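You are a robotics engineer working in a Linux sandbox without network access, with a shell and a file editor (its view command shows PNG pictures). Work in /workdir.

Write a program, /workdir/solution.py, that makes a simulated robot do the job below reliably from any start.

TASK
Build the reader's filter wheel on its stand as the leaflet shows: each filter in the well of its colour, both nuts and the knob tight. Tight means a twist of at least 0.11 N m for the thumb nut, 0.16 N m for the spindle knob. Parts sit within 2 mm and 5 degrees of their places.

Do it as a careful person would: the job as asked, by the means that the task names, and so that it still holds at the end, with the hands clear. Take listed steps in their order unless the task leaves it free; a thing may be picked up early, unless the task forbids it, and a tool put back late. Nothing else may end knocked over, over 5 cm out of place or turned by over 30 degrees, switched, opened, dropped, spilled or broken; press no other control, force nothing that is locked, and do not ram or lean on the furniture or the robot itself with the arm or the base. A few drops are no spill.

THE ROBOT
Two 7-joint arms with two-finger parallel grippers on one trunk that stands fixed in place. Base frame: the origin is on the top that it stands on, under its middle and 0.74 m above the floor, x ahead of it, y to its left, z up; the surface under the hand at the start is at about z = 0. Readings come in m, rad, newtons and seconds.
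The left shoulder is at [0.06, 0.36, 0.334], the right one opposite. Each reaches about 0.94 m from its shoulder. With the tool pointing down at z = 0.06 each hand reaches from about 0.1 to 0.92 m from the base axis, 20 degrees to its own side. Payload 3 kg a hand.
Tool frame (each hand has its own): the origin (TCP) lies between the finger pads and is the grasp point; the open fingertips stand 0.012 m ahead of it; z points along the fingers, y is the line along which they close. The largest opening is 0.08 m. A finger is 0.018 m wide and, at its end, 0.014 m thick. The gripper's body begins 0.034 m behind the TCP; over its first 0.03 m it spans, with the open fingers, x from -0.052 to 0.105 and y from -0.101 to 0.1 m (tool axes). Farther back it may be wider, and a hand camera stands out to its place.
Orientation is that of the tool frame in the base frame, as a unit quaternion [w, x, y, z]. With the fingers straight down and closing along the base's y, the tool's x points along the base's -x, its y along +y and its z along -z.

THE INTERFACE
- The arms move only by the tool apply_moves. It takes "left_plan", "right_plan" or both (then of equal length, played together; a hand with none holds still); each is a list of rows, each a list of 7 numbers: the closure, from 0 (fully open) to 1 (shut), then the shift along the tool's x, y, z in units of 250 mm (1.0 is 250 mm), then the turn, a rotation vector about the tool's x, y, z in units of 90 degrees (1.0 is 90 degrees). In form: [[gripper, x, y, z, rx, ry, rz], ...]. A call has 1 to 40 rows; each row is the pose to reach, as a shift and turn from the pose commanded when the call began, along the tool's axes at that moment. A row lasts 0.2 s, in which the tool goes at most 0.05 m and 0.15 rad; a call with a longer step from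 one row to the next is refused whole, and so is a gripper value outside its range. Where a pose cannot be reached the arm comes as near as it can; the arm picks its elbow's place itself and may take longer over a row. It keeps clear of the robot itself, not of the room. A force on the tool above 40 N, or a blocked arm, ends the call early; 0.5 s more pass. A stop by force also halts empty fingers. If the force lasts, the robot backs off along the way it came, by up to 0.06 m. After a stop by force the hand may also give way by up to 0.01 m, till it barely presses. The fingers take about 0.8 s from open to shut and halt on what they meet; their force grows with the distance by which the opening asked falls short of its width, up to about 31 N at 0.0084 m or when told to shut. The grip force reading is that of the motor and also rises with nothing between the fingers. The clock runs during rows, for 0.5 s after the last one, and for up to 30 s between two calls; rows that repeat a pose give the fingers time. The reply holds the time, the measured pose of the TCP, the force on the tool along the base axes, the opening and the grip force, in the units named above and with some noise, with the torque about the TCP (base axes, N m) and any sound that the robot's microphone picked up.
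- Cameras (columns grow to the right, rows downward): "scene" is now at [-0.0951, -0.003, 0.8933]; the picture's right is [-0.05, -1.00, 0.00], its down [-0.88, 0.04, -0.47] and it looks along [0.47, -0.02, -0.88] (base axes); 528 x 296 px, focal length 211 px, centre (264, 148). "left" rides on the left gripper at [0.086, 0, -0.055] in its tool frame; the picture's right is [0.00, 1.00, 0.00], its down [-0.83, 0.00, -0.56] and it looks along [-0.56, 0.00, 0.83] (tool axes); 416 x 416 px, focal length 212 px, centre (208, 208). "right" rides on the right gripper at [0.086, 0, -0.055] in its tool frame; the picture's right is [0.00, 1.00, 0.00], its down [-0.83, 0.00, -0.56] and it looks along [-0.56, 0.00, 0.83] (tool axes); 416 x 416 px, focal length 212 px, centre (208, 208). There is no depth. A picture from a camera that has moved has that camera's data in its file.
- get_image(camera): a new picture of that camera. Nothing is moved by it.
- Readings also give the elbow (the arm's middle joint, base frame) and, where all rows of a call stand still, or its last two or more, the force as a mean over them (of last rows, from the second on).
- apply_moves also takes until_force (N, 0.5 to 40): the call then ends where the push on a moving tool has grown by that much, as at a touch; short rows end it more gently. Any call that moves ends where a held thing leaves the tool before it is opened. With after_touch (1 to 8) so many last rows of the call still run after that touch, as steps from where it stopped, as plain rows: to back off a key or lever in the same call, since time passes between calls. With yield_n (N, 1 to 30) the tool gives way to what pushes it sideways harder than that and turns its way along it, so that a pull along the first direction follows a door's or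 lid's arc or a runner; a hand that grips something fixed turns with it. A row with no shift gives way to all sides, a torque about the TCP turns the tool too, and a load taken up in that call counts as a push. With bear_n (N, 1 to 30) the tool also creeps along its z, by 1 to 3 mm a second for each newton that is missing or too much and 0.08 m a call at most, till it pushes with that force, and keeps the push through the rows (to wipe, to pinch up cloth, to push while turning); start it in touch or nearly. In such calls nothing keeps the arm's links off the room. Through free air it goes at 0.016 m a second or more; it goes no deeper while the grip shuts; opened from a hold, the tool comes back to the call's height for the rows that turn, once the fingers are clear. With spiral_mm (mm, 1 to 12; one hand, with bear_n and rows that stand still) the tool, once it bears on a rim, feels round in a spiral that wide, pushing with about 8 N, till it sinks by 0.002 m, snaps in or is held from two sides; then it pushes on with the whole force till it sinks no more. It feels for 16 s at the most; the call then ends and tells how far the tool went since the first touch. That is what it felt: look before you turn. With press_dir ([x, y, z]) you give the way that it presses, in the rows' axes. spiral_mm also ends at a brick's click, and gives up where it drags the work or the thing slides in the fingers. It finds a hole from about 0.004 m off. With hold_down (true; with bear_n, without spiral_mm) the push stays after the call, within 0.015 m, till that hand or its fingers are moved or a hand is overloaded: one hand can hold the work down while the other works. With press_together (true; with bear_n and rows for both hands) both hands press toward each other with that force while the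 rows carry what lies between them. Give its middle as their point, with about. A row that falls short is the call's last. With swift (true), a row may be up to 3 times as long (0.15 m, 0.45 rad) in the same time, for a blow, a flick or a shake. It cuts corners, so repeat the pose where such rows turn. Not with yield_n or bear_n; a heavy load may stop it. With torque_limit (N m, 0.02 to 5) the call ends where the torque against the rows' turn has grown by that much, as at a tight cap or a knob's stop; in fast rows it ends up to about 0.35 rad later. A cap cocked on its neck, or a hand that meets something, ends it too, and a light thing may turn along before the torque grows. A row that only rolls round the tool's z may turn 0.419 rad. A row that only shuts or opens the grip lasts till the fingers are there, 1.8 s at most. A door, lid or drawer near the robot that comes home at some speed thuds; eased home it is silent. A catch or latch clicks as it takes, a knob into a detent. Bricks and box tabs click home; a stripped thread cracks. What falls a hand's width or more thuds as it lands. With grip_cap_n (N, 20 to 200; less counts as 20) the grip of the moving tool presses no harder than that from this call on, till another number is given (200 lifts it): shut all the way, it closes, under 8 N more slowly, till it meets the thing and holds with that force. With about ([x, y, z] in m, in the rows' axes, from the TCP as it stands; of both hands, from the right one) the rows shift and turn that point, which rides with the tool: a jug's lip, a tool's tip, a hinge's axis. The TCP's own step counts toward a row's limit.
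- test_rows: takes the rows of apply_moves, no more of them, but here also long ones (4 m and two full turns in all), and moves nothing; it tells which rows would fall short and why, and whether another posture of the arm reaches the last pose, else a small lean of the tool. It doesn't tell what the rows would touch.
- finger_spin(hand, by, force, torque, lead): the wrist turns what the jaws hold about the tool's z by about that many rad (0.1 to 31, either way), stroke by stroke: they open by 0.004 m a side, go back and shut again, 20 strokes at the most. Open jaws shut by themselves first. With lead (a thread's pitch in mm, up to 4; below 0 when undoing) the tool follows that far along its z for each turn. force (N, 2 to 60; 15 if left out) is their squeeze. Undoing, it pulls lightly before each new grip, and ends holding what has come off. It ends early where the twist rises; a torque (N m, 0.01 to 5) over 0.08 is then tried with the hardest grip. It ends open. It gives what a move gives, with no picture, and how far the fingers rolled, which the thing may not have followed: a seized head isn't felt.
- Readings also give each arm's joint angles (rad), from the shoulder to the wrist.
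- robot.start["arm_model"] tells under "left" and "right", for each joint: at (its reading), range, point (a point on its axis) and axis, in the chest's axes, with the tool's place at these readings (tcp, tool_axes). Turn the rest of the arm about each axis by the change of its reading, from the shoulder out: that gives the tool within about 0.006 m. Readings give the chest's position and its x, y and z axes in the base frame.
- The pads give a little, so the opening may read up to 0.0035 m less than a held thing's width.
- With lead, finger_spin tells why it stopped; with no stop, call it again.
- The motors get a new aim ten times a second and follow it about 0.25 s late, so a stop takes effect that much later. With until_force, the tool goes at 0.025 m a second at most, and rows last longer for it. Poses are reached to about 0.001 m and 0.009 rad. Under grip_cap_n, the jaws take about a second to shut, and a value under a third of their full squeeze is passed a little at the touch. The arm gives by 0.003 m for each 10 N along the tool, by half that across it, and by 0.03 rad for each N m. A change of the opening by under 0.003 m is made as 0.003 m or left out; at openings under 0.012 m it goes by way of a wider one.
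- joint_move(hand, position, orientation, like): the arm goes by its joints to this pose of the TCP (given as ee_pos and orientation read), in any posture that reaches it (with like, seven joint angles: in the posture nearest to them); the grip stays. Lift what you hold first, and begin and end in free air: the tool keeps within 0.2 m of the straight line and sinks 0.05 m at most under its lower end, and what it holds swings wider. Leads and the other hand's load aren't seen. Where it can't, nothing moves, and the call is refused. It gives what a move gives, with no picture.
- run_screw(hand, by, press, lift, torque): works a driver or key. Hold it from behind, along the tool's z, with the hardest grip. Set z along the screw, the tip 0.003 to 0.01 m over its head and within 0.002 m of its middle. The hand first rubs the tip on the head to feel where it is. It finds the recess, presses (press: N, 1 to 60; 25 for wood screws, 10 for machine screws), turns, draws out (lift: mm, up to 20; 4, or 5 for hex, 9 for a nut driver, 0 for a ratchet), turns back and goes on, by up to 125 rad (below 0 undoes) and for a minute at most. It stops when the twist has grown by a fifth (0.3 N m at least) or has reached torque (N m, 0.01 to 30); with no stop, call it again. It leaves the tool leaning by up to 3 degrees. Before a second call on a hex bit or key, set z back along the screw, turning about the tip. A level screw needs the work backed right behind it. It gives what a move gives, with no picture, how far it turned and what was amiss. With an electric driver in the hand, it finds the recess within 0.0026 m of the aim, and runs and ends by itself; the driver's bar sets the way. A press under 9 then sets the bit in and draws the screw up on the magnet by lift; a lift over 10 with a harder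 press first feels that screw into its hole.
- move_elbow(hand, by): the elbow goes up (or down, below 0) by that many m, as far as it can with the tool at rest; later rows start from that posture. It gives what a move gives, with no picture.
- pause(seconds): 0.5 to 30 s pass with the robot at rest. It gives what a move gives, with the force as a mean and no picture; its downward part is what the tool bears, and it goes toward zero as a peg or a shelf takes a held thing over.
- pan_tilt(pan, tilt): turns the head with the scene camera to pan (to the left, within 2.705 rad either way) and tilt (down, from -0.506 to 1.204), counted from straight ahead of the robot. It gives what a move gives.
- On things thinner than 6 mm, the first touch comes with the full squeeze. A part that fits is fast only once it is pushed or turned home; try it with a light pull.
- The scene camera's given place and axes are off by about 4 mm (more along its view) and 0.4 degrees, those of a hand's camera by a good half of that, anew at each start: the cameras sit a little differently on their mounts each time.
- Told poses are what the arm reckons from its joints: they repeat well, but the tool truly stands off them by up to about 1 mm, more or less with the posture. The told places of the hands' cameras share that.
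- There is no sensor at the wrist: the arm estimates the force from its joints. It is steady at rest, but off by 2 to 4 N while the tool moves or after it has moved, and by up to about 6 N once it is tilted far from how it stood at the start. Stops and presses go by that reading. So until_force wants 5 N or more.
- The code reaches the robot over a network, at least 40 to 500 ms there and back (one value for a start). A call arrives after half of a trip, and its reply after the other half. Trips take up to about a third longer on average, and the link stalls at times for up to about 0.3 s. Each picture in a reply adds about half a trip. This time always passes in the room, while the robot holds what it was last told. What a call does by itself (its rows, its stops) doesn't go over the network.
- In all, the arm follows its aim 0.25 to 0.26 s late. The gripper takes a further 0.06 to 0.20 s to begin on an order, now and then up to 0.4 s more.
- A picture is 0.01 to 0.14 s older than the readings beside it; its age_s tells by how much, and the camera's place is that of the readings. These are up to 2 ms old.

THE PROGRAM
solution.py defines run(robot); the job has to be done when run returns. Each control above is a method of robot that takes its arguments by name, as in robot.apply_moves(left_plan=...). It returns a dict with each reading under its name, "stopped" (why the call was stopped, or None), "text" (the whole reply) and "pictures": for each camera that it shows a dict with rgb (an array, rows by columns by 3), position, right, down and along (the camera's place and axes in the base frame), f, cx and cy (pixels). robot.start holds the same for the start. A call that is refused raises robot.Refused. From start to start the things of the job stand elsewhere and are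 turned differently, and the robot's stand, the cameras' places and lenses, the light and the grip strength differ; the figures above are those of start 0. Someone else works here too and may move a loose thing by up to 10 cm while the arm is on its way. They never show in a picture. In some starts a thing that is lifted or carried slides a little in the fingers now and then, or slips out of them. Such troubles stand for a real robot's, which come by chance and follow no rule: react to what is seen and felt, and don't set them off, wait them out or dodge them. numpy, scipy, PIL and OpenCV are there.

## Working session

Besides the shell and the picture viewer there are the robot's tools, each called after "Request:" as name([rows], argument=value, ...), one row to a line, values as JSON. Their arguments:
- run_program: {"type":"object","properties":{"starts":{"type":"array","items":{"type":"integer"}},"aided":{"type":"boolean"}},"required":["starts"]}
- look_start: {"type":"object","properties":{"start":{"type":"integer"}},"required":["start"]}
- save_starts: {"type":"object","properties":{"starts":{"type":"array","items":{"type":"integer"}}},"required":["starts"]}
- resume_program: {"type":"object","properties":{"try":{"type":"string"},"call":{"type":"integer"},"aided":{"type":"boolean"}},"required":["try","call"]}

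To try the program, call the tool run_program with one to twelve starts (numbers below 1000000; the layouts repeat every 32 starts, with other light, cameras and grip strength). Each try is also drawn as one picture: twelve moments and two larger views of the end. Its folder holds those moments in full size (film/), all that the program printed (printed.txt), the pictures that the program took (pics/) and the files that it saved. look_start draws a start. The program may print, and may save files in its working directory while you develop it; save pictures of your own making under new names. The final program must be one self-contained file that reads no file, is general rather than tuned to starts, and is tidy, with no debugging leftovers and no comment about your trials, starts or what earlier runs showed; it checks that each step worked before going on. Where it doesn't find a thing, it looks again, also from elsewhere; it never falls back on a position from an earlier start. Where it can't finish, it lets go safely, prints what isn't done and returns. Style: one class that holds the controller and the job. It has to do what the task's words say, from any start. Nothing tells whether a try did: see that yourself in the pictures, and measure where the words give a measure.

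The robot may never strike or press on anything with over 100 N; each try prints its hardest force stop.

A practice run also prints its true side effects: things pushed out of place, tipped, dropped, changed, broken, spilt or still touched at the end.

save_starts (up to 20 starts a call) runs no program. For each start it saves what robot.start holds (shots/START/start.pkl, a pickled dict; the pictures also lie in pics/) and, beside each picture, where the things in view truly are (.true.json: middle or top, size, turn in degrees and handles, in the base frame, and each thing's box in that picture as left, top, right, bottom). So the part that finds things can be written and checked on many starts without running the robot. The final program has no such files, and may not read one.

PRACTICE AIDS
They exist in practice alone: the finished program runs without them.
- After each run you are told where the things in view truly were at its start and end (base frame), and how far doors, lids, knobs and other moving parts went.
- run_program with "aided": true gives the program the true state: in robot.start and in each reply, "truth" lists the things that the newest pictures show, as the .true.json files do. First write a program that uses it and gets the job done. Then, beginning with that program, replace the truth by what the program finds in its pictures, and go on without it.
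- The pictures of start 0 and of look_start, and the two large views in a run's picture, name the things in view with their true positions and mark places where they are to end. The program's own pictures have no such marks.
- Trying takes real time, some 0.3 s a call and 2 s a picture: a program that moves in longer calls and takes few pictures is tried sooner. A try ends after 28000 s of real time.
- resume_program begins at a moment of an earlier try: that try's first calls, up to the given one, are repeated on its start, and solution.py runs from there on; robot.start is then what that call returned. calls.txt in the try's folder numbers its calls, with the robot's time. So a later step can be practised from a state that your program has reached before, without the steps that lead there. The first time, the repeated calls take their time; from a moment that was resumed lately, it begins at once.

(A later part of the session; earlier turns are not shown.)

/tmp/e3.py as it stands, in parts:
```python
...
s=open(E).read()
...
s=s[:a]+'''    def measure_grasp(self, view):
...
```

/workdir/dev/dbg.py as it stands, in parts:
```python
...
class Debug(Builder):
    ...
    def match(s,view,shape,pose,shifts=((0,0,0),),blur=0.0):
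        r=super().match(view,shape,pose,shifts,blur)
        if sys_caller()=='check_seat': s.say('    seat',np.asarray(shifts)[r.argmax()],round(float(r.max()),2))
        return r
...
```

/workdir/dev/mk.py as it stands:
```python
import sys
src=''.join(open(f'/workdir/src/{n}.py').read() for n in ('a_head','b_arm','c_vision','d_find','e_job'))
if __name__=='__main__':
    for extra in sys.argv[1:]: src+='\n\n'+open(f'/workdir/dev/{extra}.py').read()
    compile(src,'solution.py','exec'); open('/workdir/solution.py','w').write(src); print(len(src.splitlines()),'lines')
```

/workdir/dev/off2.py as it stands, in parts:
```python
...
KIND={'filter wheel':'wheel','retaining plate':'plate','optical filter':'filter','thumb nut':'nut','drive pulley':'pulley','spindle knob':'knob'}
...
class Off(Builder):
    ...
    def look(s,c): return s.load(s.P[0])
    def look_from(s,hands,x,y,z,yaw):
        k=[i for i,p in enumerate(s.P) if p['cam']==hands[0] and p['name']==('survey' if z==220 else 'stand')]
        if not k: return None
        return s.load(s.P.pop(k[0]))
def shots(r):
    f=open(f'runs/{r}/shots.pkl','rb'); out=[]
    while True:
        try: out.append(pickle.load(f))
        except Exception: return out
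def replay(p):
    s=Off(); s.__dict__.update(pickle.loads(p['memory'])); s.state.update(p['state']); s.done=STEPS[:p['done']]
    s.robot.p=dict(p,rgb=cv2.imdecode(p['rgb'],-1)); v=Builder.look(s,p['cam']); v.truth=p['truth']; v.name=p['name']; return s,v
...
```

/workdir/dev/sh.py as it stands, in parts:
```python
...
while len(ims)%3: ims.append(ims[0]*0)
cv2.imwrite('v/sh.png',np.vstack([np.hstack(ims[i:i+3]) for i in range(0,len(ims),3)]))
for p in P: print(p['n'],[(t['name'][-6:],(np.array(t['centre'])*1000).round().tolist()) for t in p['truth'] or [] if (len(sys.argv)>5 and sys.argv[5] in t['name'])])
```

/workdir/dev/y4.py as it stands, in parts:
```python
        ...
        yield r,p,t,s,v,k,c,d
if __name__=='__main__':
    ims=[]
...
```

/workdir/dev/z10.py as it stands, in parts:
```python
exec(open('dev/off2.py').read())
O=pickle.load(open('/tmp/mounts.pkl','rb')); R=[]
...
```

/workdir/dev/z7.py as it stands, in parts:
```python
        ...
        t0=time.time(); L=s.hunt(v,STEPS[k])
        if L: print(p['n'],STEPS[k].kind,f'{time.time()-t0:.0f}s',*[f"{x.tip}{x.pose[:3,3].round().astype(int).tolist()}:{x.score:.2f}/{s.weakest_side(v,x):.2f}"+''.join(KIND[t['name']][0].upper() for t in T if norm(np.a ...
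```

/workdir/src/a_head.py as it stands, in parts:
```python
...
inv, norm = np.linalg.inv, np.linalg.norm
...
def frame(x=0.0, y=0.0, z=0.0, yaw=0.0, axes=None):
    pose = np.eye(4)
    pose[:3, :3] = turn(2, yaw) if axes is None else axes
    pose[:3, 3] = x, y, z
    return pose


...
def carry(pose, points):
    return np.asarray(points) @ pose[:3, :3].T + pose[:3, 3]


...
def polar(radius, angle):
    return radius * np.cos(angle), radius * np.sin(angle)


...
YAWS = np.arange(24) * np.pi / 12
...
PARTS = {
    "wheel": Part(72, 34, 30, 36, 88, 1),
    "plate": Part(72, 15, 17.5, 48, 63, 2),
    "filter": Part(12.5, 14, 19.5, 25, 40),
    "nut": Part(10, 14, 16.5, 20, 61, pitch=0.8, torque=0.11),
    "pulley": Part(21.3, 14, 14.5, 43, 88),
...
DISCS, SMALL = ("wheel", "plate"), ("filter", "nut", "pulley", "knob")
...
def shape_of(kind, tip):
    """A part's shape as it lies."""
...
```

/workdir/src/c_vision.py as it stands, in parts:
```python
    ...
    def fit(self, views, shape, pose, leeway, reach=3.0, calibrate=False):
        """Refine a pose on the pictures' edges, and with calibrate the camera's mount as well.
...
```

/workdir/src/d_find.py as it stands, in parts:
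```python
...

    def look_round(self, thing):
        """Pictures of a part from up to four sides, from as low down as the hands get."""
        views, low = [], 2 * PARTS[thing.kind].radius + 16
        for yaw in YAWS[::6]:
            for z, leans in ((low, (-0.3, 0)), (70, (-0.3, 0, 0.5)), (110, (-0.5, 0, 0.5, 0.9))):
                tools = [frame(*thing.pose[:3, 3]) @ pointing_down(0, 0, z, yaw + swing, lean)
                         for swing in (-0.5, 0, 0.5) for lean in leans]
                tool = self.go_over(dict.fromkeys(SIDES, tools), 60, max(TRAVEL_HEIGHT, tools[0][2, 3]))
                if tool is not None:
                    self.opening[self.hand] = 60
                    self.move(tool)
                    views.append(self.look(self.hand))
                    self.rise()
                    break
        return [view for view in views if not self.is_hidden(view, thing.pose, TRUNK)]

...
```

```bash
cd /workdir; for s in 0 9 10 12; do echo "--- $s"; grep -E "DROPPED|trying again|Making|   -> |\] +inspect| reach .*(tip [12]|False)" runs/024_start$s/printed.txt | grep -v "taken again\|on purpose" | sed -e 's/\.0\b//g' -e 's/  */ /g' -e "s/('wheel'[^)]*), //" -e 's/ op \([0-9.]*\) \[.*//' | cut -c1-135 | awk '/inspect/{h=$0;next} /-> None/{n++;next} {if(n)print "   ("n" rejected)"; n=0; print}' | head -48; done
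```

```text
--- 0
[93 164] DROPPED blue filter [341.1 12.9 129.9] [('filter', [468, 52, 7], 180)]
[116 197] -> filter tip2 blue [467.3 52.1 0. ] yaw 0 score 0.70 TRUE [('filter', [468, 52, 7], 112, 180)]
[119 209] reach left [464.81 52.05 16.5 ] yaw 0.00 lean -0.55 tip 2 True w 25
   (2 rejected)
[194 327] -> filter tip0 blue [307.7 128.7 0. ] yaw -0 score 0.74 TRUE [('filter', [308, 129, 7], -106, 0)]
violet filter: it is not where it was; trying again.
[252 400] DROPPED white filter [261.4 -51.7 129.5] [('filter', [261, -52, 43], 0)]
   (2 rejected)
[317 486] -> filter tip0 white [260.6 -52.1 36.2] yaw 0 score 0.76 TRUE [('filter', [261, -52, 43], -112, 0)]
[356 534] reach left [ 202.8 -337.7 17.5] yaw -2.36 lean -0.40 tip 0 False w 25
[384 568] DROPPED orange filter [287.2 -86.7 129.7] [('filter', [287, -175, 11], 21)]
[406 606] -> filter tip2 orange [ 289.2 -174.9 0. ] yaw -0 score 0.42 TRUE [('filter', [287, -175, 11], 23, 21)]
[408 610] reach left [ 289.22 -171.87 17.5 ] yaw -1.57 lean -0.20 tip 2 False w 25
[438 654] -> filter tip0 orange [ 211. -181. 0.] yaw -90 score 0.72 TRUE [('filter', [209, -181, 7], -66, 0)]
[477 704] reach right [ 248.86 -455.39 17.5 ] yaw -0.26 lean 0.65 tip 0 False w 25
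[543 791] DROPPED thumb nut 1 [ 325. -138.3 129.7] [('nut', [421, 101, 10], 90), ('nut', [324, -151, 10], 90)]
[565 820] -> nut tip1 yellow [420.6 100.7 0. ] yaw 104 score 0.43 TRUE [('nut', [421, 101, 10], 12, 90)]
[567 824] reach left [420.6 100.71 17.5 ] yaw -1.33 lean -0.00 tip 1 False w 20
[599 869] -> nut tip1 yellow [420.9 120.4 0. ] yaw -150 score 0.46 TRUE [('nut', [419, 120, 10], 119, 90)]
[602 878] reach right [413.93 116.39 16.5 ] yaw 0.52 lean -0.55 tip 1 True w 20
[636 931] -> nut tip0 yellow [359. 151.4 0. ] yaw 120 score 0.55 TRUE [('nut', [359, 152, 7], 15, 0)]
   (1 rejected)
[717 1109] -> nut tip1 yellow [ 325.7 -150.7 0. ] yaw -89 score 0.36 TRUE [('nut', [324, -151, 10], 0, 90)]
[719 1112] reach left [ 325.74 -153.7 17.5 ] yaw -1.55 lean 0.20 tip 1 False w 20
[750 1161] -> nut tip1 yellow [ 412.5 -237.1 0. ] yaw 60 score 0.64 TRUE [('nut', [413, -237, 10], -30, 90)]
[752 1169] reach right [ 416.53 -230.19 16.5 ] yaw -2.10 lean -0.55 tip 1 True w 20
[783 1226] -> nut tip0 yellow [ 420.1 -209.6 0. ] yaw 90 score 0.81 TRUE [('nut', [421, -210, 7], 75, 0)]
[837 1365] DROPPED drive pulley [330.9 -72.4 130. ] [('pulley', [345, -96, 63], 157)]
   (9 rejected)
drive pulley: the drive pulley is nowhere to be seen; trying again.
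   (7 rejected)
drive pulley: the drive pulley is nowhere to be seen; trying again.
--- 9
[79 155] reach right [ 238.41 -511.72 17.5 ] yaw -0.52 lean 0.50 tip 0 False w 25
[107 194] DROPPED blue filter [368.6 -21.5 129.9] []
[130 231] -> filter tip0 blue [315.3 64.5 0. ] yaw -0 score 0.63 TRUE [('filter', [315, 64, 7], 34, 0)]
[182 290] DROPPED white filter [267.6 -12.1 129.4] []
[205 332] -> filter tip0 white [228. 9.4 0. ] yaw -0 score 0.78 TRUE [('filter', [228, 9, 7], -120, 0)]
[226 360] reach left [ 137.07 -250.75 17.5 ] yaw -2.36 lean -0.55 tip 0 False w 25
[272 414] DROPPED orange filter [ 325.8 -110.9 130.2] [('filter', [242, -184, 7], 180)]
[294 451] -> filter tip2 orange [ 242.6 -184. 0. ] yaw -0 score 0.61 TRUE [('filter', [242, -184, 7], -136, 180)]
[296 456] reach left [ 244.98 -184.61 16.5 ] yaw 2.88 lean -0.55 tip 2 True w 25
[329 513] -> filter tip1 orange [ 424.2 -239.6 0. ] yaw -90 score 0.72 TRUE [('filter', [424, -239, 13], -180, 90)]
[331 521] reach right [ 424.22 -247.64 16.5 ] yaw 1.57 lean -0.55 tip 1 True w 25
[361 570] -> filter tip0 orange [ 419.4 -327.4 0. ] yaw 120 score 0.83 TRUE [('filter', [419, -328, 7], 44, 0)]
[431 661] DROPPED retaining plate [345.1 -61.4 130. ] [('plate', [320, -55, 66], 16)]
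retaining plate: the retaining plate is nowhere to be seen; trying again.
retaining plate: the retaining plate is nowhere to be seen; trying again.
--- 10
[61 132] reach right [ 353.99 -362.83 17.5 ] yaw 0.00 lean 0.20 tip 0 False w 25
[107 187] DROPPED blue filter [334.2 89.1 130.1] [('filter', [334, 89, 43], 0)]
[129 220] -> filter tip0 blue [333.7 88.6 36.4] yaw -0 score 0.59 TRUE [('filter', [334, 89, 43], 109, 0)]
violet filter: it is not where it was; trying again.
[175 281] reach right [ 147.18 -271.59 17.5 ] yaw 0.79 lean 0.95 tip 0 False w 25
[204 328] DROPPED white filter [264.9 79.7 129.5] []
   (17 rejected)
[592 943] -> filter tip0 white [ 22.2 225.3 0. ] yaw 0 score 0.92 TRUE [('filter', [22, 226, 7], 77, 0)]
[595 952] reach right [ 22.98 222.43 17.5 ] yaw 1.83 lean -0.40 tip 0 False w 25
--- 12
blue filter: it is not where it was; trying again.
blue filter: it is not where it was; trying again.
[105 171] DROPPED blue filter [372.5 72.3 130.3] [('filter', [370, 82, 48], 34)]
   (7 rejected)
blue filter: the blue filter is nowhere to be seen; trying again.
[353 722] -> filter tip1 blue [372.7 86.3 36.6] yaw 120 score 0.37 TRUE [('filter', [372, 87, 49], 35, 90)]
[355 726] reach right [368.65 93.21 53.06] yaw -1.04 lean -0.55 tip 1 True w 25
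[386 770] -> filter tip0 blue [301.5 191.1 0. ] yaw 149 score 0.59 TRUE [('filter', [301, 192, 7], 70, 0)]
[439 840] DROPPED white filter [276.1 76.7 129.6] [('filter', [275, 78, 43], 0)]
[462 876] -> filter tip0 white [274.8 77. 36.3] yaw 0 score 0.59 TRUE [('filter', [275, 78, 43], 20, 0)]
[502 923] reach left [ 137.57 -231.44 17.5 ] yaw -2.62 lean -0.40 tip 0 False w 25
[566 989] DROPPED green filter [401.2 38.4 129.8] [('filter', [447, 26, 7], 180)]
[590 1022] -> filter tip2 green [446.9 26.6 0. ] yaw 0 score 0.43 TRUE [('filter', [447, 26, 7], -30, 180)]
[592 1028] reach left [446.88 26.62 17.5 ] yaw -2.36 lean -0.00 tip 2 False w 25
[624 1068] -> filter tip2 green [451.1 -89.8 0. ] yaw 120 score 0.50 TRUE [('filter', [451, -90, 7], 90, 180)]
[628 1076] reach right [450.42 -92.25 16.5 ] yaw 1.31 lean -0.55 tip 2 True w 25
[661 1126] -> filter tip1 green [ 418.2 -149.7 0. ] yaw -90 score 0.55 TRUE [('filter', [418, -149, 13], 180, 90)]
[663 1133] reach right [ 418.18 -157.73 16.5 ] yaw 1.57 lean -0.55 tip 1 True w 25
[693 1179] -> filter tip0 green [ 419.9 -240.8 0. ] yaw 90 score 0.75 TRUE [('filter', [420, -240, 7], 84, 0)]
[727 1216] DROPPED retaining plate [342.7 40.3 129.8] [('plate', [342, 47, 66], 17)]
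retaining plate: the retaining plate is nowhere to be seen; trying again.
retaining plate: the retaining plate is nowhere to be seen; trying again.
```

```bash
cd /workdir && python3 - <<'E'
exec(open('dev/off2.py').read())
ims=[]
for r,n0 in (('024_start9',431),('024_start12',727),('024_start0',837)):
    P=[p for p in shots(r) if p['n']>n0 and p['name'] in(('look_from',) if r[-2:]!='t0' else ('look_round',))][:4]
    for p in P:
        im=np.clip(cv2.imdecode(p['rgb'],-1)[...,::-1]*1.5,0,255).astype(np.uint8); cv2.putText(im,f"{r[4:]} {p['n']}",(5,410),0,.5,(0,255,255)); ims.append(im)
cv2.imwrite('v/sh.png',np.vstack([np.hstack(ims[i:i+4]) for i in range(0,12,4)]))
E
```

```text
(no output)
```

View /workdir/v/sh.png

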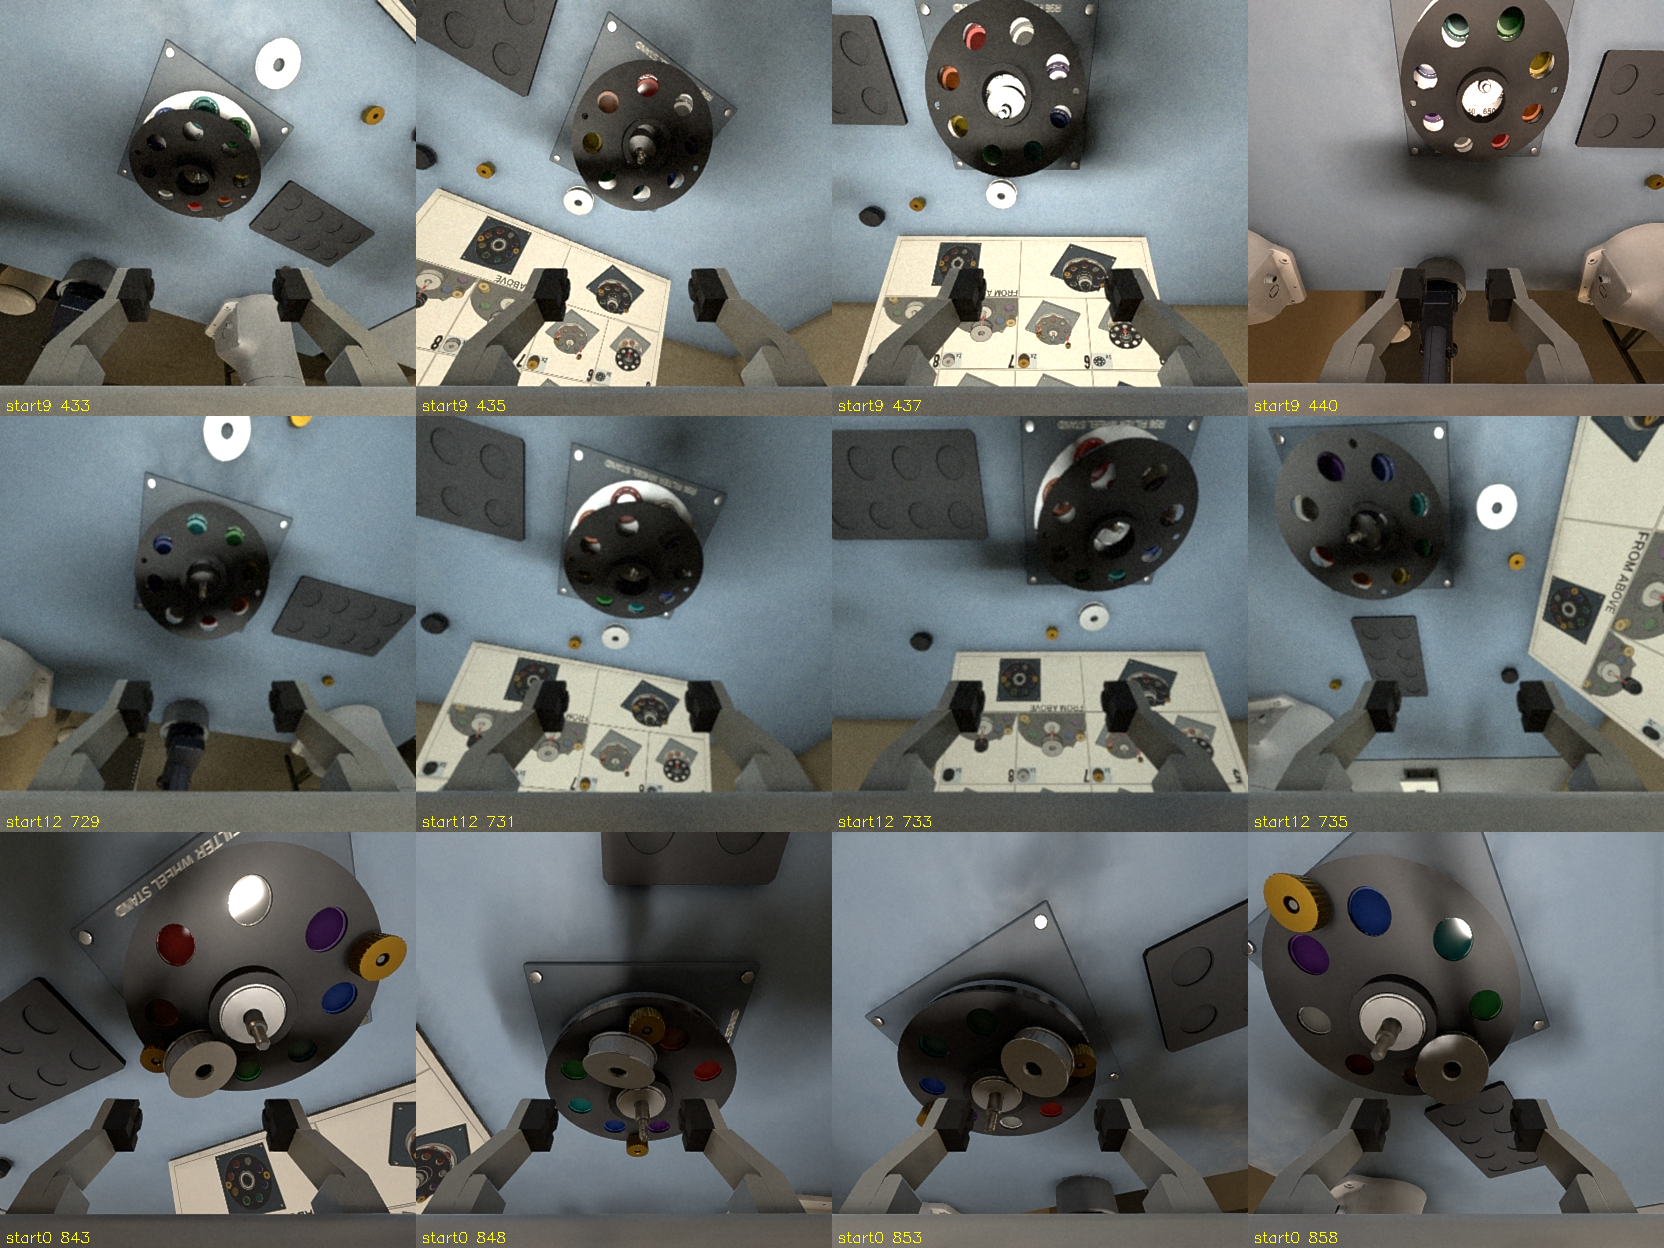

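```bash
cd /workdir && cat > dev/z12.py <<'E'
exec(open('dev/off2.py').read())
import re
def askew(s,views,kind,tip,guess,reach,rise):
    shape=shape_of(kind,tip); part=PARTS[kind]
    if kind in DISCS: shape=shape._replace(solids=shape.solids[:2],rings=[])
    step=reach/7; steps=np.arange(-7,8)*step
    grid=np.array([(x,y,z) for x in steps for y in steps for z in np.arange(0,rise,step*1.5)])
    mid=frame(z=part.top/2)
    poses=[guess@mid@frame(axes=Rotation.from_rotvec((*polar(t,a),0)).as_matrix())@inv(mid) for t in (.15,.3,.45,.6)[(kind in SMALL)::1+(kind in SMALL)] for a in YAWS[::2+(kind in SMALL)]]
    S=np.array([np.mean([s.match(v,shape,p,grid,2.0) for v in views],0) for p in poses])
    out=[]
    for k in S.max(1).argsort()[-5:]:
        p=frame(*grid[S[k].argmax()])@poses[k]
        p=s.fit(views,shape,p,(5,5,5,.15,.15,0),reach=5)
        out.append((np.mean([s.match(v,shape,p)[0] for v in views]),p))
    return max(out,key=lambda o:o[0])
def tell(kind,sc,p,T):
    c=carry(p,(0,0,PARTS[kind].top/2)); return f"{sc:.2f} c {c.round()} tilt {np.degrees(np.arccos(p[2,2])):.0f} TRUE {[((np.array(t['centre'])*1000).round().tolist(),t['tilt']) for t in T if KIND.get(t['name'])==kind and norm(np.array(t['centre'])*1000-c)<30]}"
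if __name__=='__main__':
  for r,n0,xy in (('024_start9',431,(345,-61)),('024_start12',727,(343,40))):
    P=[p for p in shots(r) if p['n']>n0 and p['name']=='look_from'][:4]; V=[replay(p) for p in P]; s=V[-1][0]; views=[v for _,v in V]
    t0=time.time(); sc,p=askew(s,views,'plate',0,frame(*xy,0),42,70); print(r,tell('plate',sc,p,P[0]['truth']),f'{time.time()-t0:.0f}s')
E
python3 dev/z12.py
```

```text
024_start9 0.64 c [320. -54.  66.] tilt 16 TRUE [([320.0, -55.0, 66.0], 16)] 4s
024_start12 0.56 c [342.  48.  66.] tilt 18 TRUE [([342.0, 47.0, 66.0], 17)] 3s
```

```bash
cd /workdir; ls; ls src dev | head -80; wc -l src/*; cat dev/z12.py
```

```text
dev
pics
runs
shots
solution.py
src
start0
tl.py
v
dev:
_mem.py
base.py
col.pkl
dbg.py
ed.py
ik.py
kin.py
lg.sh
lg2.sh
m1.py
m2.py
m3.py
m4.py
meas.py
mk.py
off.py
off2.py
p10.py
p11.py
p12.py
p13.py
p14.py
p15.py
p16.py
p6.py
p7.py
p8.py
p9.py
probe_common.py
q1.py
rec.pkl
res.py
s.pkl
sh.py
t1.py
t2.py
t3.py
t4.py
t5.py
t6.py
t7.py
tests.pkl
u1.py
u2.py
u3.py
u4.py
w.pkl
w1.py
w2.py
w3.py
w4.py
w5.py
x1.py
x2.py
x3.py
x4.py
x5.py
x6.py
x7.py
x8.py
x9.py
y1.py
y2.py
y3.py
y4.py
y5.py
y6.py
y7.py
y8.py
y9.py
z1.py
z10.py
z11.py
z12.py
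z2.py
z3.py
z4.py
z5.py
z6.py
  345 src/a_head.py
  229 src/b_arm.py
  150 src/c_vision.py
  266 src/d_find.py
  327 src/e_job.py
 1317 total
exec(open('dev/off2.py').read())
import re
def askew(s,views,kind,tip,guess,reach,rise):
    shape=shape_of(kind,tip); part=PARTS[kind]
    if kind in DISCS: shape=shape._replace(solids=shape.solids[:2],rings=[])
    step=reach/7; steps=np.arange(-7,8)*step
    grid=np.array([(x,y,z) for x in steps for y in steps for z in np.arange(0,rise,step*1.5)])
    mid=frame(z=part.top/2)
    poses=[guess@mid@frame(axes=Rotation.from_rotvec((*polar(t,a),0)).as_matrix())@inv(mid) for t in (.15,.3,.45,.6)[(kind in SMALL)::1+(kind in SMALL)] for a in YAWS[::2+(kind in SMALL)]]
    S=np.array([np.mean([s.match(v,shape,p,grid,2.0) for v in views],0) for p in poses])
    out=[]
    for k in S.max(1).argsort()[-5:]:
        p=frame(*grid[S[k].argmax()])@poses[k]
        p=s.fit(views,shape,p,(5,5,5,.15,.15,0),reach=5)
        out.append((np.mean([s.match(v,shape,p)[0] for v in views]),p))
    return max(out,key=lambda o:o[0])
def tell(kind,sc,p,T):
    c=carry(p,(0,0,PARTS[kind].top/2)); return f"{sc:.2f} c {c.round()} tilt {np.degrees(np.arccos(p[2,2])):.0f} TRUE {[((np.array(t['centre'])*1000).round().tolist(),t['tilt']) for t in T if KIND.get(t['name'])==kind and norm(np.array(t['centre'])*1000-c)<30]}"
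if __name__=='__main__':
  for r,n0,xy in (('024_start9',431,(345,-61)),('024_start12',727,(343,40))):
    P=[p for p in shots(r) if p['n']>n0 and p['name']=='look_from'][:4]; V=[replay(p) for p in P]; s=V[-1][0]; views=[v for _,v in V]
    t0=time.time(); sc,p=askew(s,views,'plate',0,frame(*xy,0),42,70); print(r,tell('plate',sc,p,P[0]['truth']),f'{time.time()-t0:.0f}s')
```

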